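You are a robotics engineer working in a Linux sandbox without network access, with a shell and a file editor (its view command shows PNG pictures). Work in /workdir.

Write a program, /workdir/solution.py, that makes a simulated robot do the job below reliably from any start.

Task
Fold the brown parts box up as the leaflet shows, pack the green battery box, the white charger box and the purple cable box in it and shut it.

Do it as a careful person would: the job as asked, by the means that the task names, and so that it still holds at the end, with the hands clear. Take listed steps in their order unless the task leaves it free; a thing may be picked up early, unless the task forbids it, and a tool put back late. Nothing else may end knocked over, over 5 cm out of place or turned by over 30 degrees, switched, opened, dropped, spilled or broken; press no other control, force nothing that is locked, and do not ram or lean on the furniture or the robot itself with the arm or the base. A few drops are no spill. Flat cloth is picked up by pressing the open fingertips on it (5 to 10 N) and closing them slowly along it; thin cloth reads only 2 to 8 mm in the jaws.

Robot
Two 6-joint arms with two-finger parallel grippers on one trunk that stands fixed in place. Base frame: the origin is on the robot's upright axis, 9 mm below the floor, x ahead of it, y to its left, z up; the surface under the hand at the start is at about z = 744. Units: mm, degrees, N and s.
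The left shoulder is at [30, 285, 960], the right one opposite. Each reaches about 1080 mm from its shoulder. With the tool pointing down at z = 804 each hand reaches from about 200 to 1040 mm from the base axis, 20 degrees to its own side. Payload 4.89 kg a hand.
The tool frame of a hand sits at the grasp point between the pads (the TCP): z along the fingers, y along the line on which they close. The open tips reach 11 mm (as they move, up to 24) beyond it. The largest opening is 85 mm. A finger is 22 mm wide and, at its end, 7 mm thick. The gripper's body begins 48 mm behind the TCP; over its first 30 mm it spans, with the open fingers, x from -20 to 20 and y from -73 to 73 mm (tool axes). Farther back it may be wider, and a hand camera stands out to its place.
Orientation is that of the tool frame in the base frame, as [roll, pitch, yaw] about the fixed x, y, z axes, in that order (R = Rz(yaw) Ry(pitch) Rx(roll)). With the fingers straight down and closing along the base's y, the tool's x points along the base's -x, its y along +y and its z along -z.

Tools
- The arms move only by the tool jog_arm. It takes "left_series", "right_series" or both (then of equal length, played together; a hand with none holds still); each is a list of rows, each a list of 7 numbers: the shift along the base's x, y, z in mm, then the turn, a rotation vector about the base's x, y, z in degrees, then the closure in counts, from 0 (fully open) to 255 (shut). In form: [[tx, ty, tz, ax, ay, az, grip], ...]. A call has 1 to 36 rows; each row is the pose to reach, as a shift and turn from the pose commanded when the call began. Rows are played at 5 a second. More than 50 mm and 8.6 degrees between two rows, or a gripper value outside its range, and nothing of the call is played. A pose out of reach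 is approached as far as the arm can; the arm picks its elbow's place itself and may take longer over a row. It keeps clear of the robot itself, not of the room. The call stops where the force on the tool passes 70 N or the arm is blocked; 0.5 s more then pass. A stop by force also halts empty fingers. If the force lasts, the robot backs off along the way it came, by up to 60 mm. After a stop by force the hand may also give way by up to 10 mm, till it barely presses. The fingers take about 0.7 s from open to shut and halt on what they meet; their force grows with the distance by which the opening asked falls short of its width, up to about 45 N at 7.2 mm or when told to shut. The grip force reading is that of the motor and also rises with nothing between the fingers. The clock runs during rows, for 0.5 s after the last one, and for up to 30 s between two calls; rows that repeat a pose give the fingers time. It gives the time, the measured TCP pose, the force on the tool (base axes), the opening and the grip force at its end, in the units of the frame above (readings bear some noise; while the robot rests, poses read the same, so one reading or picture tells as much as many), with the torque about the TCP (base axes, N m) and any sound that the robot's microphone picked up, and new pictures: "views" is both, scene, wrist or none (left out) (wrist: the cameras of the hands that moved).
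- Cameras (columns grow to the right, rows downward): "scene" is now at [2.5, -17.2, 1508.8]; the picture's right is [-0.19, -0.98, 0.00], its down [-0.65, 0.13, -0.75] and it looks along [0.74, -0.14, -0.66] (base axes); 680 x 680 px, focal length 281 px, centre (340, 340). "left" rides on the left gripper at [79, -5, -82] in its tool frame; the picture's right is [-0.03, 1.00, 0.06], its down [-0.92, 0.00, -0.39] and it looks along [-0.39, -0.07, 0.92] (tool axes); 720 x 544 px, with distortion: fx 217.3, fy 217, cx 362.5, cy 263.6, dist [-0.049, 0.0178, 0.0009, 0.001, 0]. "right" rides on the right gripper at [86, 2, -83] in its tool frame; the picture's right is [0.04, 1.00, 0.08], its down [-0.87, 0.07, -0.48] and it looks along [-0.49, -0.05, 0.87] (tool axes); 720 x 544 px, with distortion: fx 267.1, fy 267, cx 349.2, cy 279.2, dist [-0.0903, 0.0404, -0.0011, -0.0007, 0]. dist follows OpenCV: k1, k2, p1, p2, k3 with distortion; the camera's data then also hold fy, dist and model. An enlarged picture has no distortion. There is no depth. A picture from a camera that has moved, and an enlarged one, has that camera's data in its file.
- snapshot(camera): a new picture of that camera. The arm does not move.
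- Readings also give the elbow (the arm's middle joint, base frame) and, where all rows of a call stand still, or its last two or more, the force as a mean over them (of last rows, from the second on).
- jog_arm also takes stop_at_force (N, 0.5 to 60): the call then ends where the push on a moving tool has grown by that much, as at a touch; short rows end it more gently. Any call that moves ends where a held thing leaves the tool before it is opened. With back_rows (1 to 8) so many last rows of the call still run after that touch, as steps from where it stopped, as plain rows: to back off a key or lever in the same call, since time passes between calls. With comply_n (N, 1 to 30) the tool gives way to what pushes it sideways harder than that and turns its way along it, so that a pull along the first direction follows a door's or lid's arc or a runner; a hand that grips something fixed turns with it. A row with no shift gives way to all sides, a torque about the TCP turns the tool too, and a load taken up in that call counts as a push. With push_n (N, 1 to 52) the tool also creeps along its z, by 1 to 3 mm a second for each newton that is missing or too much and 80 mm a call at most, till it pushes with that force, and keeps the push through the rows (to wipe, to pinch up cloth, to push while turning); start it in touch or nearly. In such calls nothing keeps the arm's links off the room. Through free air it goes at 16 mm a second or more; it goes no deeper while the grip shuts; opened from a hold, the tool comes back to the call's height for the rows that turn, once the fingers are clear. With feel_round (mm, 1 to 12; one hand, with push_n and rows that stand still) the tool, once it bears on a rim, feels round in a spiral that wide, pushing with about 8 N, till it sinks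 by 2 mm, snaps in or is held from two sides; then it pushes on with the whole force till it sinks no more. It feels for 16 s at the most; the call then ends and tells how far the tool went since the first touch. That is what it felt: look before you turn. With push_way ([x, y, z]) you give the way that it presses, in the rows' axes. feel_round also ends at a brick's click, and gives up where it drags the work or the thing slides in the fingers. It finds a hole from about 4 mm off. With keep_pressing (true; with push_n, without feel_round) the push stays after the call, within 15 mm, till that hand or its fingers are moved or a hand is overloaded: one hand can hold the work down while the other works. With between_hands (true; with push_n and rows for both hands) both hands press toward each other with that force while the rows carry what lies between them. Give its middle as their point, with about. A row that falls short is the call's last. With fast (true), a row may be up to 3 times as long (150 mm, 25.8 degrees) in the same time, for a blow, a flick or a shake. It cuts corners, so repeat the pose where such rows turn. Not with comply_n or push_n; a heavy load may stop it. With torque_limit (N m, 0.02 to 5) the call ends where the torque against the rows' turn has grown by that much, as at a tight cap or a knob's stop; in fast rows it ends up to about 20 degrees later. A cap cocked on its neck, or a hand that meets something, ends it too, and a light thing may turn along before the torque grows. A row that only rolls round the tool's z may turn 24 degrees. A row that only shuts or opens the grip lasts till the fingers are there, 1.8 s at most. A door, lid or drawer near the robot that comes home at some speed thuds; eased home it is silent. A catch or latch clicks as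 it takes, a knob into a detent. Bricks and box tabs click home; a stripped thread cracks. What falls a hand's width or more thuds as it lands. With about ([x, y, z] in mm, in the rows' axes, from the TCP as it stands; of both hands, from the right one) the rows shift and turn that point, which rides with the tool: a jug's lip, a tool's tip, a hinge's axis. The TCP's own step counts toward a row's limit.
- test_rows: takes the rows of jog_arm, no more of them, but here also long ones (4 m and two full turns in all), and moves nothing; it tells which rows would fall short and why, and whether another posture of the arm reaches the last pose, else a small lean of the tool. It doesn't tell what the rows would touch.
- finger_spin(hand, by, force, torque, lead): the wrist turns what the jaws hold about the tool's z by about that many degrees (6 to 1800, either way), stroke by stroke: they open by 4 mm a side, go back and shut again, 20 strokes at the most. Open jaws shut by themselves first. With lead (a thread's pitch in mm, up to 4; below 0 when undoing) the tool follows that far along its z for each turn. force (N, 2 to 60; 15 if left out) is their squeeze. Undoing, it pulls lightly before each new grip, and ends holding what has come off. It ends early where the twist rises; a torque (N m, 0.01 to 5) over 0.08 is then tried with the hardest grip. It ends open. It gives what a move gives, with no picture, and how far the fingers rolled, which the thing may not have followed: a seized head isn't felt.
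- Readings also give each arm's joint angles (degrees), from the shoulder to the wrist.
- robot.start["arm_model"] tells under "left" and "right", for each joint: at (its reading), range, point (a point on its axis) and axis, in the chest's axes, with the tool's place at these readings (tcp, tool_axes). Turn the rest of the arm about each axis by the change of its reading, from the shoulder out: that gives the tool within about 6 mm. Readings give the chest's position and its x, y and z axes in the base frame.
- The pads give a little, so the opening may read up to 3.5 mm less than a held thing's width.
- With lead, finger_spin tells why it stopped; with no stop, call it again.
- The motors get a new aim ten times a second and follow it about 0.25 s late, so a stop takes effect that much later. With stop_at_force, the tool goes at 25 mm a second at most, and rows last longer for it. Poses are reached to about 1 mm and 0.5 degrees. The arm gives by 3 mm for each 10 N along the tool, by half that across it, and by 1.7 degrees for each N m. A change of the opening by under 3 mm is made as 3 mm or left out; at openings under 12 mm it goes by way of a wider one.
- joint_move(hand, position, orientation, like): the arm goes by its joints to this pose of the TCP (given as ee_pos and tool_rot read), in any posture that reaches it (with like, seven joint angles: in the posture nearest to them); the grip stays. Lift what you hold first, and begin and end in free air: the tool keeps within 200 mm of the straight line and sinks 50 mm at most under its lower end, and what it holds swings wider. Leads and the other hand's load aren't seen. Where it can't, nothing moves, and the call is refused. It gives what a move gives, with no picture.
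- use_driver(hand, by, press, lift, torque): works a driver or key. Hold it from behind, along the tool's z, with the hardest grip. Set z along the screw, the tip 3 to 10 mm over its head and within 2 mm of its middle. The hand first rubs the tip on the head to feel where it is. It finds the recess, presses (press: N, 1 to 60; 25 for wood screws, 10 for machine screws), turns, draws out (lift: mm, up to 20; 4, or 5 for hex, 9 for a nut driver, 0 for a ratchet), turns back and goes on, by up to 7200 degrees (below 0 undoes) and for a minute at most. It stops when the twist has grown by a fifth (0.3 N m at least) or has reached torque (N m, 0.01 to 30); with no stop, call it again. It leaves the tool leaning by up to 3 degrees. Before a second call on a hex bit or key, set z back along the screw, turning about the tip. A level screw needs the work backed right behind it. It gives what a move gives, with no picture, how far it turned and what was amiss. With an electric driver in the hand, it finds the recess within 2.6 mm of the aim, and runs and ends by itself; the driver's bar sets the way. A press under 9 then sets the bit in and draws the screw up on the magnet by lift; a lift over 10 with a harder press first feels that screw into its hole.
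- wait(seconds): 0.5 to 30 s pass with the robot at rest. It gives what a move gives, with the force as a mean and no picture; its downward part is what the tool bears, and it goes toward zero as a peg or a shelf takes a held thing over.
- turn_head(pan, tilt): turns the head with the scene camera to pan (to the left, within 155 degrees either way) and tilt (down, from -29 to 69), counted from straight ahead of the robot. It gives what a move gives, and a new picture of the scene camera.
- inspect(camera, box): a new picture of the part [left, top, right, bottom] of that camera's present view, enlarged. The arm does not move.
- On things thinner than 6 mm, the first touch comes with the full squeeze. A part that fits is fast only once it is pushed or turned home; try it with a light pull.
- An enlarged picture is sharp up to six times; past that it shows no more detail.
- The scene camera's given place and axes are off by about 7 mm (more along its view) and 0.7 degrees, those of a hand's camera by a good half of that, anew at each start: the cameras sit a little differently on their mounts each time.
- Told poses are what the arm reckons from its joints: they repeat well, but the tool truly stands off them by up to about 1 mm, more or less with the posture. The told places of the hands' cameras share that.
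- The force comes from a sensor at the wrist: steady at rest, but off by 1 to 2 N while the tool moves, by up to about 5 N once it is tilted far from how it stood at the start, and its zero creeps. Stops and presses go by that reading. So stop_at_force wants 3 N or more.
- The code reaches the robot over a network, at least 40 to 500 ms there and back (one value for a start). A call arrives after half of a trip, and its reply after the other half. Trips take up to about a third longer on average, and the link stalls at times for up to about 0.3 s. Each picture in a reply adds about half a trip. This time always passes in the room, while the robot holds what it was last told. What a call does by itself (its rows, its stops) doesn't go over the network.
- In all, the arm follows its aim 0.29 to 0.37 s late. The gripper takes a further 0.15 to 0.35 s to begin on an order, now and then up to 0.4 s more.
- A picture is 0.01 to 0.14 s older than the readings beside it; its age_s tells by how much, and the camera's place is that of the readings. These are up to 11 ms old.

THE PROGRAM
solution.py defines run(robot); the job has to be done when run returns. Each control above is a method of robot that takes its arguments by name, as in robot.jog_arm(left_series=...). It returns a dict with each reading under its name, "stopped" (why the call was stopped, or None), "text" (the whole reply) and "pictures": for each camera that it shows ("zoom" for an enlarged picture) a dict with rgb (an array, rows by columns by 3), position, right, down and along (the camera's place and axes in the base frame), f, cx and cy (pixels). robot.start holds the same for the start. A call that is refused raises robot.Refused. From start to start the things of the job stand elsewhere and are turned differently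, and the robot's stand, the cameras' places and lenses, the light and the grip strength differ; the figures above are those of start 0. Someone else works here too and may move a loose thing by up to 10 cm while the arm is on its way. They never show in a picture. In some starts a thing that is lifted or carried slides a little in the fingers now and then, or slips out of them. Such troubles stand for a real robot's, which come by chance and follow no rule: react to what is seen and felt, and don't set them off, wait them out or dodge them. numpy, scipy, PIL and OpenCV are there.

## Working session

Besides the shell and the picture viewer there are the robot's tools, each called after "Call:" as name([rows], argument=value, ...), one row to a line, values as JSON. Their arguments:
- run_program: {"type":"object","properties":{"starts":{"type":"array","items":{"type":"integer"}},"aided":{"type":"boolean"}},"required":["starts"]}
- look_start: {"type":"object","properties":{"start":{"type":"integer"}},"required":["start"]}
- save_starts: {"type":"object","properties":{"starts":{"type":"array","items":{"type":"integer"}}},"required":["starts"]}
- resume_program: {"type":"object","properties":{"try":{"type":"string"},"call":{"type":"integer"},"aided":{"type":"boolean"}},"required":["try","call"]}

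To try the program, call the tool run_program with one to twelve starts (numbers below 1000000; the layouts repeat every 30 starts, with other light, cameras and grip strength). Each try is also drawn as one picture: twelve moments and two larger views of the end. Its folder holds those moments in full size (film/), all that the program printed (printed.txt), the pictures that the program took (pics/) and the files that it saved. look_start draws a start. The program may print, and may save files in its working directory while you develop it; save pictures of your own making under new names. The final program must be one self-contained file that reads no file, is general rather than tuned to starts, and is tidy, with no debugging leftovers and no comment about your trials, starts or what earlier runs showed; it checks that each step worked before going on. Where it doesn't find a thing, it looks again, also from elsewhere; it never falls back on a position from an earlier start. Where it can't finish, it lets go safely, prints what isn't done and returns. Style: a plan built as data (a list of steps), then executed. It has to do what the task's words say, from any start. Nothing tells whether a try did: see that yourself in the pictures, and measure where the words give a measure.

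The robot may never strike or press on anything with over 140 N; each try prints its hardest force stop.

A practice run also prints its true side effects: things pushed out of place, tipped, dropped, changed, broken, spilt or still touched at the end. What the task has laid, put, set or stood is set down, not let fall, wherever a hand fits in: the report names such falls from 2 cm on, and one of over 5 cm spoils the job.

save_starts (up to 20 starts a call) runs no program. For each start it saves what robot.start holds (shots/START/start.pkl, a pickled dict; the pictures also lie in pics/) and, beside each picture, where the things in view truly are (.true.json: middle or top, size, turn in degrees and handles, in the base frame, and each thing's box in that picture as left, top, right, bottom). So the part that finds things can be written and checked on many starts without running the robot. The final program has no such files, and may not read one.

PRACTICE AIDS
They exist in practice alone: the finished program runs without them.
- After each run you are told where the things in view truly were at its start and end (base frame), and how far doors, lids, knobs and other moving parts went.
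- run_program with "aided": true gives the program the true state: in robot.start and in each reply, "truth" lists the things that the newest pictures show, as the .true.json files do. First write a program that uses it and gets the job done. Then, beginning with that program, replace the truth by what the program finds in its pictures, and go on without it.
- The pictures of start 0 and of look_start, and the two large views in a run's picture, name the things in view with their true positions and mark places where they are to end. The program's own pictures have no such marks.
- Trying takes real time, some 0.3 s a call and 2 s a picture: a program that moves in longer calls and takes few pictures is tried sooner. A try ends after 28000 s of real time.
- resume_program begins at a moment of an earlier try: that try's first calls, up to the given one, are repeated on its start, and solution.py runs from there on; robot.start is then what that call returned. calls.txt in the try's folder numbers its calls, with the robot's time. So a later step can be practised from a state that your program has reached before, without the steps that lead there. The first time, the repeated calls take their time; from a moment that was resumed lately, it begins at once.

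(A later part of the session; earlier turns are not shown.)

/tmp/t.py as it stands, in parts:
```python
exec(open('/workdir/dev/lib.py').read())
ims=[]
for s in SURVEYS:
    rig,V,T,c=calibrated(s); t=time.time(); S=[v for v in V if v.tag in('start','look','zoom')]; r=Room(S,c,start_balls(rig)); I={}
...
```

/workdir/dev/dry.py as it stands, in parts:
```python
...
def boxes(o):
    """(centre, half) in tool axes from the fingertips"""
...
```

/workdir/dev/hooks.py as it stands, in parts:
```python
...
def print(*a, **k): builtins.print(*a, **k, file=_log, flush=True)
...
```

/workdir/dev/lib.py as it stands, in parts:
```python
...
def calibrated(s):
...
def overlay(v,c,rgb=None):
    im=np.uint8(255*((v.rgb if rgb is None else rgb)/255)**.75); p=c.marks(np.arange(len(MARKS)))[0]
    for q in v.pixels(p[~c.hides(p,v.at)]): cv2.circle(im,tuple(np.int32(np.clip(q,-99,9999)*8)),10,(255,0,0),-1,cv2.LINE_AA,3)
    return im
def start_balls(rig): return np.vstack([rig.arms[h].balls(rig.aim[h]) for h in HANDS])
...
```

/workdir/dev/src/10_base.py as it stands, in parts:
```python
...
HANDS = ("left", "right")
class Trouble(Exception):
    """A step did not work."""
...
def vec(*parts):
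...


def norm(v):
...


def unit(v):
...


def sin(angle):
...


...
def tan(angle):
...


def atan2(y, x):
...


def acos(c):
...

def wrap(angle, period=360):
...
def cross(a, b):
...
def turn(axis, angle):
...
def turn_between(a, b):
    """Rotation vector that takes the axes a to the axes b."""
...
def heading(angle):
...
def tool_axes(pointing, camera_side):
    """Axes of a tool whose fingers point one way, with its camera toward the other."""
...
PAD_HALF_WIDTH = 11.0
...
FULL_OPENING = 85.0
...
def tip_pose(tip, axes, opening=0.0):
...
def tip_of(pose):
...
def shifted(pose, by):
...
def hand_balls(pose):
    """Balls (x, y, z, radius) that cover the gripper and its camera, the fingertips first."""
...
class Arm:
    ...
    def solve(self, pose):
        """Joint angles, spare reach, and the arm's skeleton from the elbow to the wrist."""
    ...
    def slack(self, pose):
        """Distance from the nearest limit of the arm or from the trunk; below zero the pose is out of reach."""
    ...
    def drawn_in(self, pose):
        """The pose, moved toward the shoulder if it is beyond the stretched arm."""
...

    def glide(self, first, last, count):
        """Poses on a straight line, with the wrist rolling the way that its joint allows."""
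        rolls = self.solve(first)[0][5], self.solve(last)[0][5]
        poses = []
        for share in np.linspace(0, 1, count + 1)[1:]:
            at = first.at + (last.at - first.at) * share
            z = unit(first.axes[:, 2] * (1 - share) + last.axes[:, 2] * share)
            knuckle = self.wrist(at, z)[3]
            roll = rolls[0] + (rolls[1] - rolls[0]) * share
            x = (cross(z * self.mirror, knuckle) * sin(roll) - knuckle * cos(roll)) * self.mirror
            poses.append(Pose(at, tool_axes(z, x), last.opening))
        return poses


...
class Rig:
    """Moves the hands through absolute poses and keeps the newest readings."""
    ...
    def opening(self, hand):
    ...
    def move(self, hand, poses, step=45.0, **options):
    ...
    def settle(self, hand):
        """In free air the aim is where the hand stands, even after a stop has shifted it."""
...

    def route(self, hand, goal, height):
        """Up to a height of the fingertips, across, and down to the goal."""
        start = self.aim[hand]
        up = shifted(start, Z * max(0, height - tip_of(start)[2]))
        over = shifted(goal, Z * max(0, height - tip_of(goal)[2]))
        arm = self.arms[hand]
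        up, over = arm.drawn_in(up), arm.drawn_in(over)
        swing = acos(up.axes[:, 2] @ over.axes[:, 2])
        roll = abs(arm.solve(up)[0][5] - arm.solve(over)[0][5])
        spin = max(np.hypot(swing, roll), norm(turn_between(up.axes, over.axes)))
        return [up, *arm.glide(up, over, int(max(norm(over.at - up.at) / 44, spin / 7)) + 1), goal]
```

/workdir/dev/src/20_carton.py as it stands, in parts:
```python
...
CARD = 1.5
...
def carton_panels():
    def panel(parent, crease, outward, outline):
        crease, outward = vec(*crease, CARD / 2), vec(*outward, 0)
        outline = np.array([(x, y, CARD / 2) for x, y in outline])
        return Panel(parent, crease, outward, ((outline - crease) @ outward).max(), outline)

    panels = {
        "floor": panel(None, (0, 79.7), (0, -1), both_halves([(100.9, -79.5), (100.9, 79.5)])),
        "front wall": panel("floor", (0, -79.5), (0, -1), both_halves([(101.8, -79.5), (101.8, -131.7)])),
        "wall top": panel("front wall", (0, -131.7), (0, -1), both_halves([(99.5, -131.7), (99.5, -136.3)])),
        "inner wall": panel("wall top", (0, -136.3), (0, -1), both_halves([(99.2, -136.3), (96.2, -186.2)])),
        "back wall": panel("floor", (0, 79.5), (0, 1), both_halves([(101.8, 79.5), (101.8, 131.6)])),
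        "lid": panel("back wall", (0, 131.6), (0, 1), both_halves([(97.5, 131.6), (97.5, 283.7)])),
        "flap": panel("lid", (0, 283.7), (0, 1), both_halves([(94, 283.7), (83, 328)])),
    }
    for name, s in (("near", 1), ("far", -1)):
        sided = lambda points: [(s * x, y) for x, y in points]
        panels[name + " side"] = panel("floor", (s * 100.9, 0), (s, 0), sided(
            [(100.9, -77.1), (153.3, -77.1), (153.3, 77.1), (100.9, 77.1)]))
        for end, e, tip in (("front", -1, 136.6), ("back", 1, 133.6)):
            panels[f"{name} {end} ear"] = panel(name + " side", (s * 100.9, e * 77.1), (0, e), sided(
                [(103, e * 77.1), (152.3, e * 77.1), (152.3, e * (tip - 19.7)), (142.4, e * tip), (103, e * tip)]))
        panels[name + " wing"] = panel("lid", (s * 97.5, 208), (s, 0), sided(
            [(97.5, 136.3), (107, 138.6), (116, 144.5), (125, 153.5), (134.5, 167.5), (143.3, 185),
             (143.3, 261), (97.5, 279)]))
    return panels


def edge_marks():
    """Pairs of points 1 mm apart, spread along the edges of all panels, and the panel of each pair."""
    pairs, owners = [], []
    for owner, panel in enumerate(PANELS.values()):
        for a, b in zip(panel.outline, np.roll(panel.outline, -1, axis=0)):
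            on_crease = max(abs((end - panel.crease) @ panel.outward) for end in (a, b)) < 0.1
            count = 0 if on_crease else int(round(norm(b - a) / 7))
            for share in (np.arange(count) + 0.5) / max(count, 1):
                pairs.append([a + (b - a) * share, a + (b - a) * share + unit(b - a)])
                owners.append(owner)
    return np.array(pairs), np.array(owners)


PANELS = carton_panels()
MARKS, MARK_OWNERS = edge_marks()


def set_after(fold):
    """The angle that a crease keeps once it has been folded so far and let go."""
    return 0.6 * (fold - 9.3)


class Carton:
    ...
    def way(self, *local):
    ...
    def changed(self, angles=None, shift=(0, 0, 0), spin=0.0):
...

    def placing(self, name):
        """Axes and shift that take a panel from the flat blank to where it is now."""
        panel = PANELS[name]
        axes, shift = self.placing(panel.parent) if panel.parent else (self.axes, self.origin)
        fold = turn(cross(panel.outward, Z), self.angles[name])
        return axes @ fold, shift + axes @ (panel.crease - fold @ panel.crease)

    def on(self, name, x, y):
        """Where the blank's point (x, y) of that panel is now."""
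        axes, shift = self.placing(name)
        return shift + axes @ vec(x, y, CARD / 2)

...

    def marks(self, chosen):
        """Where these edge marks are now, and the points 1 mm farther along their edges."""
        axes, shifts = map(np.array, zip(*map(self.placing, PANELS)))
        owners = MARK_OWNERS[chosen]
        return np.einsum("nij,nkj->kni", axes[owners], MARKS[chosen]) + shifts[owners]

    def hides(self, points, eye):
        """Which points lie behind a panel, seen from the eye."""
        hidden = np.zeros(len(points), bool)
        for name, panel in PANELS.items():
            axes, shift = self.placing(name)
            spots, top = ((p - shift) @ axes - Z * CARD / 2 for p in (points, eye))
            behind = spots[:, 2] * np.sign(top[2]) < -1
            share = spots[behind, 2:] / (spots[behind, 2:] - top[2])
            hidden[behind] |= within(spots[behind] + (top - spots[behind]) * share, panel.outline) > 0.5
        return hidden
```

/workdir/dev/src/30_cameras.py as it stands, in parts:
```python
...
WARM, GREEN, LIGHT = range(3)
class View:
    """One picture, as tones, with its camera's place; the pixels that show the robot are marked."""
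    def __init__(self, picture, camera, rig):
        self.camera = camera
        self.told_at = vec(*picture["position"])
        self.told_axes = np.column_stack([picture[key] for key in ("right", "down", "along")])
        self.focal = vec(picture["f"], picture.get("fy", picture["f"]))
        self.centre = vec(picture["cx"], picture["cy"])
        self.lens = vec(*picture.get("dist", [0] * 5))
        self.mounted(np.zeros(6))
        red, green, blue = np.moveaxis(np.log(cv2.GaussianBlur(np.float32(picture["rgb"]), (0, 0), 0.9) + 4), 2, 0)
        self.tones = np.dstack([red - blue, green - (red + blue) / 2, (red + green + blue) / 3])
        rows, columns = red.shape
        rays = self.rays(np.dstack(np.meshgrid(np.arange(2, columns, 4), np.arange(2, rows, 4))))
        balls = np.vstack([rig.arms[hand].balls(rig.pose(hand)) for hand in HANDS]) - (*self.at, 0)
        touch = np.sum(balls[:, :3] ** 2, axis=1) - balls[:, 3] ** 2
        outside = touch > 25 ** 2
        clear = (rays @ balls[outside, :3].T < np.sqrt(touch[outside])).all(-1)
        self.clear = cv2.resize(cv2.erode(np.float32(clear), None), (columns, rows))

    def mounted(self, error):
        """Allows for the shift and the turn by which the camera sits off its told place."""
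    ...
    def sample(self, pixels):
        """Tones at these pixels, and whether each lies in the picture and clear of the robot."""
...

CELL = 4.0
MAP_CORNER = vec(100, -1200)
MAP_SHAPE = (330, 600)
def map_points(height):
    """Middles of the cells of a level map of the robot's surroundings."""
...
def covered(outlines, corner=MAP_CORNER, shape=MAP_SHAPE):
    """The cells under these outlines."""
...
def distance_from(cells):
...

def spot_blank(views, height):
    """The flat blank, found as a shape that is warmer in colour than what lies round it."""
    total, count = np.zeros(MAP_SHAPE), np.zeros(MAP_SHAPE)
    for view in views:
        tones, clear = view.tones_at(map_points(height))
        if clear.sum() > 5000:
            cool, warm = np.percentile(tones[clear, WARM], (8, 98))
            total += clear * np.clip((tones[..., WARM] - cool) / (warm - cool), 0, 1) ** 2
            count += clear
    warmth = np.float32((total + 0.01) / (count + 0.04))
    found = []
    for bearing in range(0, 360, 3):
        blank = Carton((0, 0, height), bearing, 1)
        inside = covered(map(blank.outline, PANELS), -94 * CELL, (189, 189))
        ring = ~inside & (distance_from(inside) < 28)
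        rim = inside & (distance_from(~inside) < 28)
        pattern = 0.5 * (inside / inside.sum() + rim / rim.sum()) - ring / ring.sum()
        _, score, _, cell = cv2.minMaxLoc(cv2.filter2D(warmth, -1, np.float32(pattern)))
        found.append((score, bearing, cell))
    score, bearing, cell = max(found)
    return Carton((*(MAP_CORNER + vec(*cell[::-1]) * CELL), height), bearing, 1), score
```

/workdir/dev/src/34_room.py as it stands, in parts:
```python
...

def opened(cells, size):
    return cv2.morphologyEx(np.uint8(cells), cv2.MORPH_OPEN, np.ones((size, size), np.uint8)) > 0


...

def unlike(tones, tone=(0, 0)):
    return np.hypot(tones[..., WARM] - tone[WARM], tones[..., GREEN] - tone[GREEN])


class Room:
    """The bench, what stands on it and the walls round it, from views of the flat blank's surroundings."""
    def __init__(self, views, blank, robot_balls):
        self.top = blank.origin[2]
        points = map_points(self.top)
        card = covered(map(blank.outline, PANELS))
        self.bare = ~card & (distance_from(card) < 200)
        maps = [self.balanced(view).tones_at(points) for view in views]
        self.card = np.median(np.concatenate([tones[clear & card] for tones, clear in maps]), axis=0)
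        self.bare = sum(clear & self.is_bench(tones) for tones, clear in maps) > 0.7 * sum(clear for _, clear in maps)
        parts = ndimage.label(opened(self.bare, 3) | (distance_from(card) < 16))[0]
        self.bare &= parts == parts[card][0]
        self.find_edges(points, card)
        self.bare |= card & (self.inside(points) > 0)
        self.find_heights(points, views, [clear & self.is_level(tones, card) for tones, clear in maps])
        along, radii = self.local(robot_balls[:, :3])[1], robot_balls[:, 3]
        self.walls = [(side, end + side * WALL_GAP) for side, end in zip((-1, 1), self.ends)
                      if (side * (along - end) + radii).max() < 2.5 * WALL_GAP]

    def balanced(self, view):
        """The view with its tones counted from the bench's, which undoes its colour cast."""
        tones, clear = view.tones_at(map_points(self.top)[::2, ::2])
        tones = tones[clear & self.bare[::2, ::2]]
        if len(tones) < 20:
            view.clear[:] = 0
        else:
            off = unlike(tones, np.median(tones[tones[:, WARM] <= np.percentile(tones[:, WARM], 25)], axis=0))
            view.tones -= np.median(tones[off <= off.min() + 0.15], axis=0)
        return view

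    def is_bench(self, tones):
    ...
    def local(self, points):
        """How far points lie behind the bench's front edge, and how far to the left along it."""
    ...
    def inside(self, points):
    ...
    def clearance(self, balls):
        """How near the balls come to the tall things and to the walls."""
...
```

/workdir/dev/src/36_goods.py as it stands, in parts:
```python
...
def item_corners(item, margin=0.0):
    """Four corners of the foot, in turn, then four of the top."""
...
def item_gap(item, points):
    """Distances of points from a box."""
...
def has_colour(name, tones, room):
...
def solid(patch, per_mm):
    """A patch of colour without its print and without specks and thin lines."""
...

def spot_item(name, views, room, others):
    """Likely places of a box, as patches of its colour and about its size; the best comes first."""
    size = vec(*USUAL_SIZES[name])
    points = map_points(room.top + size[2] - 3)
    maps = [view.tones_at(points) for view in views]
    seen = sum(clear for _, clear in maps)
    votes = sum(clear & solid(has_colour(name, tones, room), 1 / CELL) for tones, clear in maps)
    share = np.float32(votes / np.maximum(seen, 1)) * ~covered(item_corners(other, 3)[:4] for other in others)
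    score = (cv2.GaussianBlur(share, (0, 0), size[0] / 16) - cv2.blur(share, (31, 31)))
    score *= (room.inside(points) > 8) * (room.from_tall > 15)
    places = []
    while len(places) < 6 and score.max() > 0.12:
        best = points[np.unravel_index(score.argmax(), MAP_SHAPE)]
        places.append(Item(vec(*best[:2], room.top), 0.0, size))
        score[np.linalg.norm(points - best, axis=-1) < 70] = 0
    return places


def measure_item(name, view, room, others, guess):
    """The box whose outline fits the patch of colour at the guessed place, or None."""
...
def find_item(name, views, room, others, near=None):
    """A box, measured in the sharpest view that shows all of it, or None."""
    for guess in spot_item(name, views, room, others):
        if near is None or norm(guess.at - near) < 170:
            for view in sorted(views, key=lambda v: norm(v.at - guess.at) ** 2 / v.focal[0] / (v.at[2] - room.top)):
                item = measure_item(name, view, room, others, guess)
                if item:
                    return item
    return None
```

```bash
cd /workdir
cat > /tmp/t2.py <<'E'
exec(open('/workdir/dev/lib.py').read())
rig,V,T,c=calibrated(17); S=[v for v in V if v.tag in('start','look','zoom')]; r=Room(S,c,start_balls(rig)); n='white charger box'
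o=[find_item(k,S,r,[]) for k in list(USUAL_SIZES)[:2]]; v=[r.balanced(v) for v in V if v.tag==n]
print([p.at for p in spot_item(n,v,r,o)],T[n]['centre'],measure_item(n,v[0],r,o,Item(vec(*T[n]['centre'][:2],r.top),0,vec(52,46,24))))
E
python3 /tmp/t2.py
```

```text
[array([1208. ,  224. ,  733.4]), array([1140. ,  448. ,  733.4]), array([1280. , -680. ,  733.4]), array([1256. ,  276. ,  733.4]), array([1280. , -608. ,  733.4]), array([1292. ,  340. ,  733.4])] [697.0, -475.0, 746.0] Item(at=array([ 697.5, -476.1,  733.4]), bearing=np.float64(94.78205803639659), size=array([57.2, 50.2, 24. ]))
```

```bash
cd /workdir && python3 - <<'E'
s=open('dev/src/36_goods.py').read()
s=s.replace("def spot_item(name, views, room, others):","def spot_item(name, views, room, others, near):")
s=s.replace("    places = []\n","    if near is not None:\n        score *= np.linalg.norm(points - near, axis=-1) < 170\n    places = []\n")
s=s.replace("len(places) < 6","len(places) < 10")
a=s.index("    for guess in spot_item")
s=s[:a]+'''    for guess in spot_item(name, views, room, others, near):
        for view in sorted(views, key=lambda v: norm(v.at - guess.at) ** 2 / v.focal[0] / (v.at[2] - room.top)):
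            item = measure_item(name, view, room, others, guess)
            if item:
                return item
    return None
'''
open('dev/src/36_goods.py','w').write(s)
E
sed -i 's/spot_item(n,v,r,o)/spot_item(n,v,r,o,vec(*T[n]["centre"]))/' /tmp/t2.py; python3 /tmp/t2.py | cut -c1-150; grep -c . runs/01[2-9]*/log.txt runs/02[0-5]*/log.txt | tr '\n' ' '; head -12 runs/012*/log.txt | cut -c1-200
```

```text
[array([ 712. , -500. ,  733.4])] [697.0, -475.0, 746.0] Item(at=array([ 697.5, -476.1,  733.4]), bearing=np.float64(94.78205803639659), size=array([5
runs/012_start0/log.txt:51 runs/013_start0/log.txt:41 runs/014_start0/log.txt:30 runs/015_start0/log.txt:17 runs/016_start0/log.txt:17 runs/017_start0/log.txt:13 runs/018_start0/log.txt:15 runs/019_start0/log.txt:10 runs/020_start0/log.txt:8 runs/021_start0/log.txt:22 runs/022_start0/log.txt:13 runs/023_start0/log.txt:14 runs/024_start0/log.txt:47 runs/025_start0/log.txt:23    NOTE 1 6.13 times; it has an f, cx and cy of its own 
[0 survey] 1 t 0.0 off [0.  0.  0.8] (0.0, 0) Ff [0. 0. 0.] Fb [0. 0. 0.] w 85.0 
   NOTE 10 3.93 times; it has an f, cx and cy of its own 
drag err [ 9. -3.  0.] 3.0
   NOTE 19 3.64 times; it has an f, cx and cy of its own 
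drag err [3. 0. 0.] 1.0
   NOTE 20 5.67 times; it has an f, cx and cy of its own 
[1 drag] 20 t 33.5 off [0.  0.  0.8] (0.0, 0) Ff [-1.2  0.9  0.1] Fb [-0.2 -0.1  0.5] w 0.0 
   NOTE 27 5.67 times; it has an f, cx and cy of its own 
[2 break far] 27 t 53.5 off [0.  0.  0.8] (0.0, 0) Ff [-1.3  0.6  0.1] Fb [-0.3  1.   1. ] w 0.0 fs=11
   NOTE 28 3.62 times; it has an f, cx and cy of its own 
   NOTE 32 5.67 times; it has an f, cx and cy of its own 
```

```bash
cd /workdir && mkdir -p dev/old && cp dev/src/40_skills.py dev/src/50_plan.py dev/hooks.py dev/dry.py dev/old/ && python3 - <<'E'
s=open('dev/src/36_goods.py').read()
s=s.replace("solid(has_colour(name, tones, room), 1 / CELL)","(cv2.medianBlur(np.uint8(has_colour(name, tones, room)), 5) > 0)")
open('dev/src/36_goods.py','w').write(s)

s=open('dev/src/20_carton.py').read()
a=s.index("def edge_marks"); b=s.index("def set_after")
s=s[:a]+'''def edge_marks():
    """Pairs of points 1 mm apart along all edges, the panel of each, and the panel hinged there (or -1)."""
    def hinged(panel, a, b):
        return panel.parent and max(abs((end - panel.crease) @ panel.outward) for end in (a, b)) < 0.1

    marks = []
    for owner, (name, panel) in enumerate(PANELS.items()):
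        for a, b in zip(panel.outline, np.roll(panel.outline, -1, axis=0)):
            child = [k for k, other in enumerate(PANELS.values()) if other.parent == name and hinged(other, a, b)]
            count = 0 if hinged(panel, a, b) else int(round(norm(b - a) / 7))
            for point in a + np.outer(np.arange(count) + 0.5, b - a) / max(count, 1):
                marks.append(([point, point + unit(b - a)], owner, (child + [-1])[0]))
    return map(np.array, zip(*marks))


PANELS = carton_panels()
MARKS, MARK_OWNERS, MARK_CREASES = edge_marks()


'''+s[b:]
a=s.index("    def placing(self"); b=s.index("    def on(self")
s=s[:a]+'''    def placing(self, name, parent=None):
        """Axes and shift that take a panel from the flat blank to where it is now."""
        panel = PANELS[name]
        axes, shift = parent or (self.placing(panel.parent) if panel.parent else (self.axes, self.origin))
        fold = turn(cross(panel.outward, Z), self.angles[name])
        return axes @ fold, shift + axes @ (panel.crease - fold @ panel.crease)

'''+s[b:]
a=s.index("    def marks(self"); b=s.index("    def hides(self")
s=s[:a]+'''    def marks(self):
        """Where the edge marks are now, and the points 1 mm farther along their edges."""
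        placed = {}
        for name, panel in PANELS.items():
            placed[name] = self.placing(name, placed.get(panel.parent))
        axes, shifts = map(np.array, zip(*placed.values()))
        return np.einsum("nij,nkj->kni", axes[MARK_OWNERS], MARKS) + shifts[MARK_OWNERS]

'''+s[b:]
open('dev/src/20_carton.py','w').write(s)

s=open('dev/src/10_base.py').read()
a=s.index("    def route(self")
s=s[:a]+'''    def route(self, hand, goal, height):
        """Up until all of the hand is above a height, across, and down to the goal."""
        arm = self.arms[hand]
        up, over = (arm.drawn_in(shifted(pose, Z * max(0, height - (hand_balls(pose) @ (0, 0, 1, -1)).min())))
                    for pose in (self.aim[hand], goal))
        return [up, *arm.glide(up, over, int(max(norm(over.at - up.at) / 44, arm.spin(up, over) / 7)) + 1), goal]
'''
s=s.replace('''    def glide(self''','''    def spin(self, first, last):
        """How far the tool turns on its way between two poses."""
        swing = acos(first.axes[:, 2] @ last.axes[:, 2])
        roll = self.solve(first)[0][5] - self.solve(last)[0][5]
        return max(np.hypot(swing, roll), norm(turn_between(first.axes, last.axes)))

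    def glide(self''')
open('dev/src/10_base.py','w').write(s)

s=open('dev/src/30_cameras.py').read()
s=s.replace('''CELL = 4.0
''','''class Eyes:
    """Takes views, allowing for what is known of the cameras' mounting errors."""

    def __init__(self, robot, rig):
        self.robot, self.rig = robot, rig
        self.mounts = {camera: np.zeros(6) for camera in robot.start["pictures"]}
        self.first = {camera: View(picture, camera, rig) for camera, picture in robot.start["pictures"].items()}
        self.first_poses = dict(rig.aim)

    def view(self, camera, picture):
        view = View(picture, camera, self.rig)
        view.mounted(self.mounts[camera])
        return view

    def whole(self, camera):
        return self.view(camera, self.robot.snapshot(camera=camera)["pictures"][camera])

    def zoom(self, point, half):
        """An enlarged view from the head of what lies within half of a point."""
        view = self.first["scene"]
        size = half * view.focal[0] / ((point - view.at) @ view.axes[:, 2])
        middle = np.clip(view.pixels(point), size, len(view.clear) - size)
        box = [int(edge) for edge in (*(middle - size), *(middle + size))]
        return self.view("scene", self.robot.inspect(camera="scene", box=box)["pictures"]["zoom"])

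    def turn_head(self, pan):
        self.first["scene"] = self.view("scene", self.robot.turn_head(pan=pan, tilt=45)["pictures"]["scene"])


CELL = 4.0
''').replace("        self.first_poses = dict(rig.aim)\n","")
open('dev/src/30_cameras.py','w').write(s)
E
cat > dev/src/32_fitting.py <<'E'


# ---------------------------------------------------------------- the carton in pictures

MOUNT_PLAY = {"scene": (7, 7, 12, 0.7, 0.7, 0.7), "left": (4, 4, 7, 0.4, 0.4, 0.4), "right": (4, 4, 7, 0.4, 0.4, 0.4)}


def softened(misses, scale):
    """Misses that count less and less beyond the scale."""
    return np.sign(misses) * scale * np.sqrt(np.log1p((misses / scale) ** 2))


def edge_profiles(view, carton, reach):
    """Looks across the carton's visible edges.

    Gives their marks, lines of pixels across them, the mm from one such pixel to the next, and the tones there.
    """
    points, ahead = carton.marks()
    pixels = view.pixels(points)
    along = view.pixels(ahead) - pixels
    per_mm = view.focal[0] / np.maximum((points - view.at) @ view.axes[:, 2], 1)
    sharp = np.abs([*carton.angles.values(), 90])[MARK_CREASES] > 25
    marks = np.flatnonzero(sharp & (np.hypot(*along.T) > 0.25 * per_mm) & ~carton.hides(points, view.at))
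    pixels, along, per_mm = pixels[marks], along[marks], per_mm[marks]
    stride = np.maximum(0.5 / per_mm, 0.5)
    across = along[:, ::-1] * (1, -1) * (stride * per_mm / np.hypot(*along.T))[:, None]
    count = int(reach / np.median(stride)) + 2
    lines = pixels[:, None] + np.arange(-count, count + 1)[:, None] * across[:, None]
    tones, clear = view.sample(lines[:, :, None] + np.arange(-3, 4, 1.5)[:, None] * along[:, None, None])
    shows = clear.all((1, 2))
    return marks[shows], lines[shows], stride[shows], tones[shows].mean(2)


def edge_strength(tones):
    return np.linalg.norm((tones[:, 2:] - tones[:, :-2]) * (1, 1, 1.5), axis=-1)


def match_edges(view, carton, reach):
    """Marks of the carton, the pixels of the edges nearest to them, and the mm per pixel across those."""
    marks, lines, stride, tones = edge_profiles(view, carton, reach)
    strength, rows = edge_strength(tones), np.arange(len(marks))
    peaks = strength[:, 1:-1] * (strength[:, 1:-1] >= np.maximum(strength[:, :-2], strength[:, 2:]))
    offsets = stride[:, None] * (np.arange(peaks.shape[1]) - peaks.shape[1] // 2)
    best = np.argmax(np.sqrt(np.maximum(peaks - 0.03, 0)) * np.exp(-(offsets / reach) ** 2), axis=1)
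    before, top, after = (strength[rows, best + k] for k in range(3))
    step = lines[:, 1] - lines[:, 0]
    pixels = lines[rows, best + 2] + step * ((after - before) / (4 * top - 2 * before - 2 * after + 1e-6))[:, None]
    found = peaks[rows, best] > 0.035
    return marks[found], pixels[found], (step * (stride / np.sum(step ** 2, axis=1))[:, None])[found]


def edge_misses(views, carton, matches):
    points = carton.marks()[0]
    return np.concatenate([np.sum((view.pixels(points[marks]) - pixels) * across, axis=1)
                           for view, (marks, pixels, across) in zip(views, matches)])


def support(views, carton):
    """The visible marks, and for each from -1 to 1 how clearly an edge of card shows there."""
    marks, scores = [], []
    for view in views:
        shown, _, _, tones = edge_profiles(view, carton, 1.5)
        on_card = tones[..., WARM].max(1) > 0.7 * view.card_warmth
        marks.append(shown)
        scores.append(2 * on_card * np.clip(edge_strength(tones).max(1) / 0.06 - 0.4, 0, 1) - 1)
    return np.concatenate(marks), np.concatenate(scores)


def agreement(views, carton):
    """The share of the carton's visible edges that show where they should."""
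    scores = support(views, carton)[1]
    return np.sum(scores > 0) / max(len(scores), 80)


def calibrate(views, blank, felt=False):
    """Fits the flat blank's place and the cameras' mounting errors to all views at once."""
    play = np.concatenate([(50, 50, 0.1 if felt else 12, 10), *MOUNT_PLAY.values()])

    def apply(values):
        mounts = dict(zip(MOUNT_PLAY, values[4:].reshape(-1, 6)))
        for view in views:
            view.mounted(mounts[view.camera])
        return blank.changed(shift=values[:3], spin=values[3]), mounts

    def misses(values):
        return np.append(0.3 * softened(edge_misses(views, apply(values)[0], matches), reach / 5), values / play)

    values = np.zeros(len(play))
    for reach in (30, 20, 12, 7, 4):
        matches = [match_edges(view, apply(values)[0], reach) for view in views]
        values = optimize.least_squares(misses, values, method="lm", x_scale=play, ftol=1e-3).x
    return apply(values)


def refine(views, carton, names, reaches):
    """Fits the carton's place, and the angles of these panels, to the edges near by."""
    play = vec(15, 15, 5, *[8] * len(names))

    def apply(values):
        angles = {name: carton.angles[name] + more for name, more in zip(names, values[3:])}
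        return carton.changed(angles, (*values[:2], 0), values[2])

    def misses(values):
        return np.append(0.5 * softened(edge_misses(views, apply(values), matches), reach / 4), values / play)

    values = np.zeros(len(play))
    for reach in reaches:
        matches = [match_edges(view, apply(values), reach) for view in views]
        values = optimize.least_squares(misses, values, method="lm", x_scale=play, ftol=1e-3).x
    return apply(values)


def scan(views, carton, name):
    """Tries all angles of one crease and keeps the one that the views bear out best."""
    def score(angle):
        return support(views, carton.changed({name: angle}))[1].sum() - abs(angle - carton.angles[name]) / 25

    angles = np.arange(0, 45, 1.0) if name == "floor" else np.arange(-4, 112, 1 if name in ("lid", "back wall") else 2)
    return carton.changed({name: max(angles, key=score)})


def seek(view, carton):
    """The place, up to 14 cm off, at which no edge of the carton stands out from the card in a view."""
    card = opened(view.tones[..., WARM] > 0.8 * view.card_warmth, 3)
    outside = cv2.distanceTransform(np.uint8(~card), cv2.DIST_L2, 3).clip(0, np.where(view.clear > 0.5, 25, 4))
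    shifts = np.array([(x, y, 0) for x in range(-140, 141, 7) for y in range(-140, 141, 7)])
    found = []
    for spin in range(-36, 37, 3):
        pixels = view.pixels(carton.changed(spin=spin).marks()[0][::3] + shifts[:, None])
        cost = ndimage.map_coordinates(outside, pixels.T[::-1], order=0, cval=6).mean(0)
        found.append((cost.min(), spin, cost.argmin()))
    _, spin, index = min(found)
    return carton.changed(shift=shifts[index], spin=spin)


def track(views, carton, loose):
    """The carton as the views show it; the angles of the loose panels may be far from those expected."""
    def fit(guess):
        guess = refine(views, guess, [], (14, 8, 5))
        for name in loose:
            guess = scan(views, guess, name)
        bent = [name for name, angle in guess.angles.items() if abs(angle) > 4 and name != "wall top"]
        return refine(views, guess, bent, (8, 5, 3))

    fits = [fit(carton)]
    if agreement(views, fits[0]) < 0.75:
        fits += [fit(fits[0]), fit(seek(views[0], carton))]
    return max(fits, key=lambda found: support(views, found)[1].sum())
E
python3 - <<'E'
s=open('/workdir/dev/src/34_room.py').read()
a=s.index("def opened"); b=s.index("def unlike"); m=s[a:b]; s=s[:a]+s[b:]
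s=s.replace("        self.bare = ~card & (distance_from(card) < 200)\n","        self.bare, self.card = ~card & (distance_from(card) < 200), vec(0.6, 0, 0)\n")
s=s.replace("axis=0)\n        return view","axis=0)\n        view.card_warmth = self.card[WARM]\n        return view")
open('/workdir/dev/src/34_room.py','w').write(s)
s=open('/workdir/dev/src/30_cameras.py').read()
s=s.replace("def spot_blank",m+"def spot_blank").replace("        self.camera = camera\n","        self.camera, self.card_warmth = camera, -np.inf\n")
open('/workdir/dev/src/30_cameras.py','w').write(s)
E
sed -i 's/c.marks(np.arange(len(MARKS)))/c.marks()/' dev/lib.py
rm /tmp/cal*.pkl; time python3 /tmp/t.py
```

```text
1 [-1, 1] ['0,2,1,-2,1', '-3,1,-4,-2,-5', '-1,1,-0,-0,-2'] ['0,1,1,1,0', '-1,0,-0,0,-3', '0,-2,-0,-2,2'] 1.0
4 [-1, 1] ['0,-0,1,-3,0', '1,-1,-3,-0,-5', '1,0,0,0,-0'] ['0,0,1,-1,-1', '1,-1,-0,-0,-2', '1,-1,-1,1,-0'] 0.9
7 [-1, 1] ['1,-2,0,1,1', '1,-0,2,-2,0', '-0,-0,-0,-1,-2'] ['0,-2,-0,1,0', '-0,-0,0,-0,-1', '1,-2,0,1,-2'] 0.8
10 [-1, 1] ['1,-0,0,-1,-1', '-2,-0,2,-3,-1', '2,1,0,-0,1'] ['1,-0,-0,-1,-1', '-3,0,1,-1,-1', '3,1,1,-1,2'] 0.9
17 [-1, 1] ['1,0,-0,-0,-2', '-1,-2,0,-0,0', '-1,-2,1,-1,-0'] ['-0,0,0,-1,-0', '-1,-1,-0,1,0', '-0,-1,-0,1,0'] 1.1
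20 [-1, 1] ['1,-1,0,-2,-2', '-1,-1,-1,-1,-1', '1,0,0,-3,-0'] ['-2,-1,0,-2,-1', '-2,-0,-0,0,-0', '-0,-0,0,0,-0'] 1.0
25 [-1, 1] ['0,1,1,-1,-1', '1,1,-1,1,-0', '2,-1,-0,-2,-1'] ['-0,-0,-0,-0,-1', '-0,1,0,-0,1', '-2,0,-0,0,1'] 1.0
real	0m17.139s
user	0m16.494s
sys	0m1.385s
```

```bash
cd /workdir && rm dev/src/40_skills.py && cat > dev/src/40_worker.py <<'E'


# ---------------------------------------------------------------- looking and moving about

USUAL_BENCH_HEIGHT = 740.0
FRONT, BACK = "front", "back"
LIDWARD, FRONTWARD = (0, 1, 0), (0, -1, 0)


class Worker:
    """Knows the scene and gets about in it. The front hand works at the front wall, the back hand at the lid."""

    def __init__(self, robot):
        self.rig = Rig(robot)
        self.eyes = Eyes(robot, self.rig)
        self.body = np.vstack([self.rig.arms[hand].balls(self.rig.aim[hand]) for hand in HANDS])
        self.carton = self.room = None
        self.items = {}
        self.busy = set()

    def hand(self, role):
        return HANDS[(role == FRONT) != (self.carton.handed > 0)]

    def leaning(self, near, lidward, camera=(1, 0, 0), carton=None):
        """Tool axes with the wrist leaning toward the robot and toward the lid by these angles."""
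        carton = carton or self.carton
        return tool_axes(-carton.way(tan(near), tan(lidward), 1), carton.way(*camera))

    def margin(self, hand, poses):
        """The least room that an arm has in these poses: to its limits, the walls and the tall things."""
        arm = self.rig.arms[hand]
        return min(min(arm.slack(pose), self.room.clearance(arm.balls(pose))) for pose in poses)

    def travel(self, hand, goal):
        """Takes a hand to the goal over the carton, and over the tall things if they are in the way."""
        routes = [self.rig.route(hand, goal, height) for height in (
            max(self.carton.marks()[0][:, 2].max() + 30, self.room.top + 60), self.room.top + LEVELS[-1] + 20)]
        self.rig.move(hand, max(routes, key=lambda route: min(5, round(self.margin(hand, route) / 5) * 5)))
        self.rig.settle(hand)
        self.busy.discard(hand)

    def rise(self, hand, by):
        aim = self.rig.aim[hand]
        self.rig.move(hand, [self.rig.arms[hand].drawn_in(shifted(aim, Z * up)) for up in (12, 24, by)], 30)
        self.rig.settle(hand)
        self.busy.discard(hand)

    def grip(self, hand, opening):
        self.rig.move(hand, [self.rig.aim[hand]._replace(opening=opening)] * 2)

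    def park(self, *roles):
        """Takes hands aside, from where their cameras look at the carton."""
        for role in roles:
            side = -1 if role == FRONT else 1
            pose = tip_pose(self.carton.point(100, side * 270, 200), self.leaning(0, side * 15))
            if norm(pose.at - self.rig.aim[self.hand(role)].at) > 20:
                self.travel(self.hand(role), pose)

    def overlook(self, middle, facing):
        """Views from both hands high over a point, with the cameras on the robot's side (180) or the far one (0)."""
        ahead = atan2(middle[1], middle[0])
        routes = {}
        for hand, side in zip(HANDS, (90, -90)):
            arm, tip = self.rig.arms[hand], middle + 190 * heading(ahead + side) - 25 * heading(ahead + facing)
            poses = [arm.drawn_in(tip_pose(tip + Z * 300, tool_axes(-Z, heading(ahead + facing + off))))
                     for off in (0, 20, -20, 40, -40)]
            routes[hand] = self.rig.route(hand, max(poses, key=lambda p: min(arm.slack(p), 0)), middle[2] + 290)
        self.rig.play(routes)
        return [self.eyes.whole(hand) for hand in HANDS]

    def survey(self):
        """Finds the blank, learns from it how the cameras sit, feels the bench's height and maps the room."""
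        eyes = self.eyes
        for pan in (0, -35, 35, None):
            blank, score = spot_blank(eyes.first.values(), USUAL_BENCH_HEIGHT)
            if score > 0.42:
                break
            if pan is None:
                raise Trouble("the flat blank is not in sight")
            eyes.turn_head(pan)
        middle = blank.point(0, 70, 0)
        views = [*self.overlook(middle, 180), *self.overlook(middle, 0), eyes.zoom(middle, 340)]
        blank = spot_blank(views, USUAL_BENCH_HEIGHT)[0]
        self.map_room(views, blank, False)
        if min(agreement([view], self.carton) for view in views) < 0.5:
            raise Trouble("the views of the blank disagree")
        self.map_room(views, self.carton.changed(shift=Z * self.feel_bench()), True)

    def map_room(self, views, blank, felt):
        self.carton, self.eyes.mounts = calibrate(views, blank, felt)
        older = list(self.eyes.first.values())
        for view in older:
            view.mounted(self.eyes.mounts[view.camera])
        self.room = Room(views + older, self.carton, self.body)
        self.carton.handed = 1 if heading(self.carton.bearing) @ self.room.leftward < 0 else -1
        self.items = {}
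        for name in USUAL_SIZES:
            if not self.see_item(name, views):
                self.see_item(name, views + older)

    def feel_bench(self):
        """Touches the blank, and tells how much higher it lies than the pictures made it."""
        options = [(hand, tip_pose(self.carton.point(x, y, 18), tool_axes(-Z, -self.room.inward)))
                   for x, y in ((0, 0), (0, 100), (-50, -50), (50, -50), (0, 200)) for hand in HANDS]
        hand, pose = max(options, key=lambda option: min(
            40, self.margin(option[0], option[1:]), self.room.inside(option[1].at),
            *(item_gap(item, option[1].at) - 50 for item in self.items.values())))
        other = HANDS[hand == "left"]
        aside = self.rig.aim[other]._replace(axes=pose.axes)
        away = self.room.leftward * (1 if other == "left" else -1)
        aside = self.rig.arms[other].drawn_in(shifted(aside, away * max(0, 280 - (aside.at - pose.at) @ away)))
        self.rig.play({h: self.rig.route(h, p, self.room.top + 290) for h, p in ((hand, pose), (other, aside))})
        if not self.rig.move(hand, [shifted(pose, -Z * 34)], 2, stop_at_force=4):
            raise Trouble("the hand did not meet the blank")
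        higher = tip_of(self.rig.pose(hand))[2] - CARD - 0.5 - self.room.top
        self.rise(hand, 70)
        if abs(higher) > 12:
            raise Trouble("the hand met something else than the blank")
        return higher

    def see_item(self, name, views, near=None):
        others = [item for other, item in self.items.items() if other != name and name.startswith("white")]
        item = find_item(name, views, self.room, others, near)
        if item:
            self.items[name] = item
        return item

    def look(self, *loose):
        """Brings the carton's place and angles up to date, from more cameras if one view leaves doubt."""
        for cameras in ((), HANDS):
            if cameras:
                self.park(*(role for role in (FRONT, BACK) if self.hand(role) not in self.busy))
            views = [self.eyes.zoom(self.carton.point(0, 70, 30), 330), *map(self.eyes.whole, cameras)]
            carton = track([self.room.balanced(view) for view in views], self.carton, loose)
            shown = [list(PANELS)[owner] for owner in MARK_OWNERS[support(views, carton)[0]]]
            if agreement(views, carton) > 0.55 and (cameras or all(shown.count(name) > 5 for name in loose)):
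                self.carton = carton
                return
        raise Trouble("the carton does not look as it should")
E
cat > dev/src/42_packing.py <<'E'


# ---------------------------------------------------------------- handling the goods

HOVER = 62.0
Grasp = namedtuple("Grasp", "hand spin tilt")


def width_in(grasp, item):
    return item.size[0 if grasp.spin % 180 else 1]


def grasp_pose(grasp, item, spare):
    """The pose in which the jaws, so much wider than a box, stand round it."""
    ahead = heading(item.bearing + grasp.spin)
    axes = tool_axes(-Z + ahead * tan(grasp.tilt), ahead)
    tip = item.at + Z * (3.5 + PAD_HALF_WIDTH * abs(sin(grasp.tilt))) + ahead * 14 * sin(grasp.tilt)
    return tip_pose(tip, axes, width_in(grasp, item))._replace(opening=min(width_in(grasp, item) + spare, FULL_OPENING))


class Packer(Worker):
    """Picks up, slides and sets down the small boxes."""

    def obstacles(self, name):
        """Points on the carton and on all boxes but this one."""
        corners = [item_corners(item) for other, item in self.items.items() if other != name]
        rims = [np.linspace(c[4:], np.roll(c[4:], 1, axis=0), 16).reshape(-1, 3) for c in corners]
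        return np.vstack([self.carton.marks()[0], *rims, *(rim - Z * 9 for rim in rims)])

    def room_for(self, name, hand, pose):
        """The least room that a hand has in a pose and above it, also to the carton, the boxes and the other arm."""
        other = HANDS[hand == "left"]
        poses = [pose, self.rig.arms[hand].drawn_in(shifted(pose, Z * HOVER))]
        margin = min(self.margin(hand, poses), 5 * (8 - norm((poses[1].at - pose.at)[:2])))
        if margin < 0:
            return margin
        points = self.obstacles(name)
        points = points[points[:, 2] > self.room.top + 3]
        things = np.vstack([np.pad(points, ((0, 0), (0, 1)), constant_values=-2),
                            self.rig.arms[other].balls(self.rig.aim[other]) + (0, 0, 0, 15)])
        balls = np.vstack([self.rig.arms[hand].balls(p) for p in poses])[:, None]
        return min(margin, (np.linalg.norm(balls[..., :3] - things[:, :3], axis=2) - balls[..., 3] - things[:, 3]).min())

    def grasps(self, name, item, tilts=(0, 12, -12, 24, -24, 36, -36)):
        """The grasps that fit a box, the roomy and upright ones first."""
        spins = range(0, 360, 90 if item.size[0] < 62 else 180)
        rated = [(self.room_for(name, hand, grasp_pose(grasp, item, 18)), grasp) for hand in HANDS
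                 for grasp in (Grasp(hand, spin, tilt) for spin in spins for tilt in tilts)]

        def cost(room, grasp):
            turned = acos(heading(item.bearing + grasp.spin) @ self.rig.aim[grasp.hand].axes[:, 0])
            return abs(grasp.tilt) - 2 * min(room, 12) + norm(self.rig.aim[grasp.hand].at - item.at) / 40 + turned / 15

        return [grasp for room, grasp in sorted(rated, key=lambda pair: cost(*pair)) if room > 0]

    def search(self, name):
        """Looks for a box all over the bench, then again from above its middle and its halves."""
        self.park(FRONT, BACK)
        for along in (None, 0, -170, 170):
            views = [self.eyes.whole(hand) for hand in HANDS] if along is None else self.overlook(
                self.room.point(170, self.room.ends.mean() + along), 180)
            views += [self.eyes.zoom(self.room.point(280, self.room.ends.mean() + side), 380) for side in (-300, 300)]
            views = [self.room.balanced(view) for view in views]
            found = {other: self.see_item(other, views) for other in USUAL_SIZES}
            self.park(FRONT, BACK)
            if found[name]:
                return
        raise Trouble(f"the {name} is not in sight")

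    def approach(self, name, choose):
        """Brings a hand over a box and looks, till the box lies as expected; gives what choose made of it."""
        for _ in range(6):
            if name not in self.items:
                self.search(name)
            item = self.items[name]
            grasp, goal = choose(item)
            if grasp is None:
                return None, None
            pose = shifted(grasp_pose(grasp, item, FULL_OPENING), Z * HOVER)
            self.travel(grasp.hand, self.rig.arms[grasp.hand].drawn_in(pose))
            seen = self.see_item(name, [self.room.balanced(self.eyes.whole(grasp.hand))], item.at)
            if not seen:
                self.search(name)
                continue
            period = 90 if item.size[0] < 62 else 180
            turned = wrap(seen.bearing - item.bearing, period)
            if norm(seen.at - item.at) < 10 and abs(turned) < 8:
                spin = int(round((item.bearing + turned + grasp.spin - seen.bearing) / 90)) * 90
                return grasp._replace(spin=spin), seen._replace(at=goal.at, bearing=goal.bearing + grasp.spin - spin)
        raise Trouble(f"the {name} could not be made out from near by")

    def pick(self, name, grasp):
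        """Lowers the jaws round a box and shuts them no farther than it needs."""
        hand, item = grasp.hand, self.items[name]
        pose, width = grasp_pose(grasp, item, 18), width_in(grasp, item)
        self.rig.move(hand, [shifted(pose, Z * 32)], 12)
        self.rig.move(hand, [pose], 5, stop_at_force=6)
        if self.rig.pose(hand).at[2] > pose.at[2] + 4:
            self.rise(hand, HOVER)
            raise Trouble(f"the fingers met something on their way down to the {name}")
        for asked in width - np.arange(2.5, 12, 3.1):
            self.grip(hand, asked)
            if self.rig.opening(hand) > asked + 2.3:
                self.rig.carrying = hand
                return
        self.grip(hand, pose.opening)
        self.rise(hand, HOVER)
        raise Trouble(f"the jaws did not meet the {name}")

    def low_route(self, name, hand, goal, through):
        """A way for a carried box through these points, no higher than it has to be."""
        arm, start = self.rig.arms[hand], self.rig.aim[hand]
        corners = np.array([tip_of(start), *through, tip_of(goal)]) * (1, 1, 0)
        gone = np.append(0, np.cumsum(np.linalg.norm(np.diff(corners, axis=0), axis=1)))
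        poses = [start, *arm.glide(start, goal, int(max(gone[-1] / 22, arm.spin(start, goal) / 6)) + 1)]
        spots = np.column_stack([np.interp(np.linspace(0, gone[-1], len(poses)), gone, part) for part in corners.T])
        points = self.obstacles(name)
        apart = np.linalg.norm(points[:, :2] - spots[:, None, :2], axis=2)
        tops = points[:, 2] - self.room.top
        lifts = np.maximum(tops * (apart < norm(self.items[name].size[:2]) / 2 + 12), (tops - 25) * (apart < 115)).max(1)
        lifts = ndimage.maximum_filter1d(lifts, 3) + 16
        route = [shifted(p, spot - tip_of(p) * (1, 1, 0) + Z * lift) for p, spot, lift in zip(poses, spots, lifts)]
        return [arm.drawn_in(pose) for pose in route], lifts.sum()

    def set_down(self, name, grasp, goal):
        hand, c = grasp.hand, self.carton
        pose = grasp_pose(grasp, goal, 0)._replace(opening=self.rig.aim[hand].opening)
        first, last = c.local(self.items[name].at)[1], c.local(goal.at)[1]
        ways = [[], [c.point(-195, last, 0)], [c.point(-195, first, 0), c.point(-195, last, 0)]]
        route, _ = min((self.low_route(name, hand, pose, way) for way in ways),
                       key=lambda found: found[1] - 1000 * min(0, self.margin(hand, found[0])))
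        self.rig.move(hand, [shifted(self.rig.aim[hand], Z * 8), *route, shifted(pose, Z * 28)], 28)
        self.put(hand, 33)
        self.items[name] = goal

    def put(self, hand, depth):
        """Lowers what a hand carries till it stands, and lets go of it."""
        self.rig.move(hand, [shifted(self.rig.aim[hand], -Z * depth)], 3, stop_at_force=3.5)
        self.rig.carrying = None
        self.grip(hand, min(self.rig.opening(hand) + 9, FULL_OPENING))
        self.rise(hand, 80)

    def transfer(self, name, goals, tilts):
        """Carries a box to the first of the goals that a grasp serves; gives the hand, or None if there is none."""
        def choose(item):
            for grasp in self.grasps(name, item, tilts):
                for at, bearing in goals:
                    goal = item._replace(at=at, bearing=bearing - grasp.spin)
                    pose = grasp_pose(grasp, goal, 9)
                    if self.margin(grasp.hand, [pose, shifted(pose, Z * 80)]) > 0:
                        return grasp, goal
            return None, None

        grasp, goal = self.approach(name, choose)
        if grasp is None:
            return None
        self.pick(name, grasp)
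        try:
            self.set_down(name, grasp, goal)
        except Slipped:
            self.rig.carrying = None
            self.rise(grasp.hand, HOVER)
            del self.items[name]
            raise
        return grasp.hand

    def slide(self, name):
        """Draws a box with a fingertip to where it can be grasped."""
        item, points = self.items[name], self.obstacles(name)
        points[:, 2] = self.room.top + 5

        def leeway(shift):
            there = item._replace(at=item.at + shift)
            corners = item_corners(there)
            return min(item_gap(there, points).min(), self.room.inside(corners).min(), self.room.free(corners).min(), 12)

        for shift in (heading(angle) * far for far in (50, 90, 130, 180, 240) for angle in range(0, 360, 20)):
            if (min(leeway(shift * share) for share in np.linspace(0.1, 1, 10)) < leeway(0) - 1
                    or not all(self.grasps(name, item._replace(at=item.at + shift * s), (0,)) for s in (0.7, 1))):
                continue
            leans = [heading(angle) * tan(lean) for lean in (15, 30, 45) for angle in range(90, 271, 30)]
            for hand, axes in ((hand, tool_axes(-Z - lean, lean)) for lean in leans for hand in HANDS):
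                pose = tip_pose(item.at + Z * item.size[2] - axes[:, 0] * PAD_HALF_WIDTH, axes)
                if min(self.room_for(name, hand, p) for p in (pose, shifted(pose, shift))) > 4:
                    self.travel(hand, shifted(pose, Z * 12))
                    if self.rig.move(hand, [shifted(pose, -Z * 8)], 2, stop_at_force=3):
                        pressed = shifted(self.rig.aim[hand], -Z * 2.5)
                        self.rig.move(hand, [pressed, shifted(pressed, shift)], 8)
                    self.rise(hand, HOVER)
                    return self.search(name)
        raise Trouble(f"no hand gets at the {name}")

    def set_aside(self, name, keep_clear):
        """Puts a box down on a free spot near the carton but outside these cells, or else slides it."""
        room, item = self.room, self.items[name]
        free = distance_from(keep_clear | covered(
            item_corners(other, 25)[:4] for other in self.items.values() if other is not item))
        spots = map_points(room.top)[::6, ::6][free[::6, ::6] > item.size[0] / 2 + 15]
        spots = spots[(room.inside(spots) > 70) & (room.free(spots) > 90)]
        spots = sorted(spots, key=lambda at: norm(at - item.at) + 1.5 * norm(at - self.carton.origin))[:60]
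        bearing = atan2(-room.inward[1], -room.inward[0])
        if not self.transfer(name, [(at, bearing) for at in spots], (0, 12, -12, 24, -24, 36, -36)):
            self.slide(name)

    def is_packed(self, name):
        corners = self.carton.local(item_corners(self.items[name]))
        return np.abs(corners[:, 0]).max() < 92 and -66 < corners[:, 1].min() and corners[:, 1].max() < 76

    def pack(self, name, x, y):
        """Lays a box on the carton's floor, by way of a better place if it lies awkwardly."""
        for _ in range(3):
            self.park(FRONT, BACK)
            self.look("back wall")
            c = self.carton
            bearing = c.bearing - 90 * c.handed
            hand = self.transfer(name, [(c.point(x, y, CARD), bearing + more) for more in (0, 180)], (0, 12, -12))
            if hand:
                self.grip(hand, FULL_OPENING)
                if not self.see_item(name, [self.room.balanced(self.eyes.whole(hand))], self.items[name].at):
                    self.search(name)
                if self.is_packed(name):
                    return
            else:
                self.set_aside(name, distance_from(covered(map(c.outline, PANELS))) < 45)
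        raise Trouble(f"the {name} does not lie in the carton")
E
```

```text
(no output)
```

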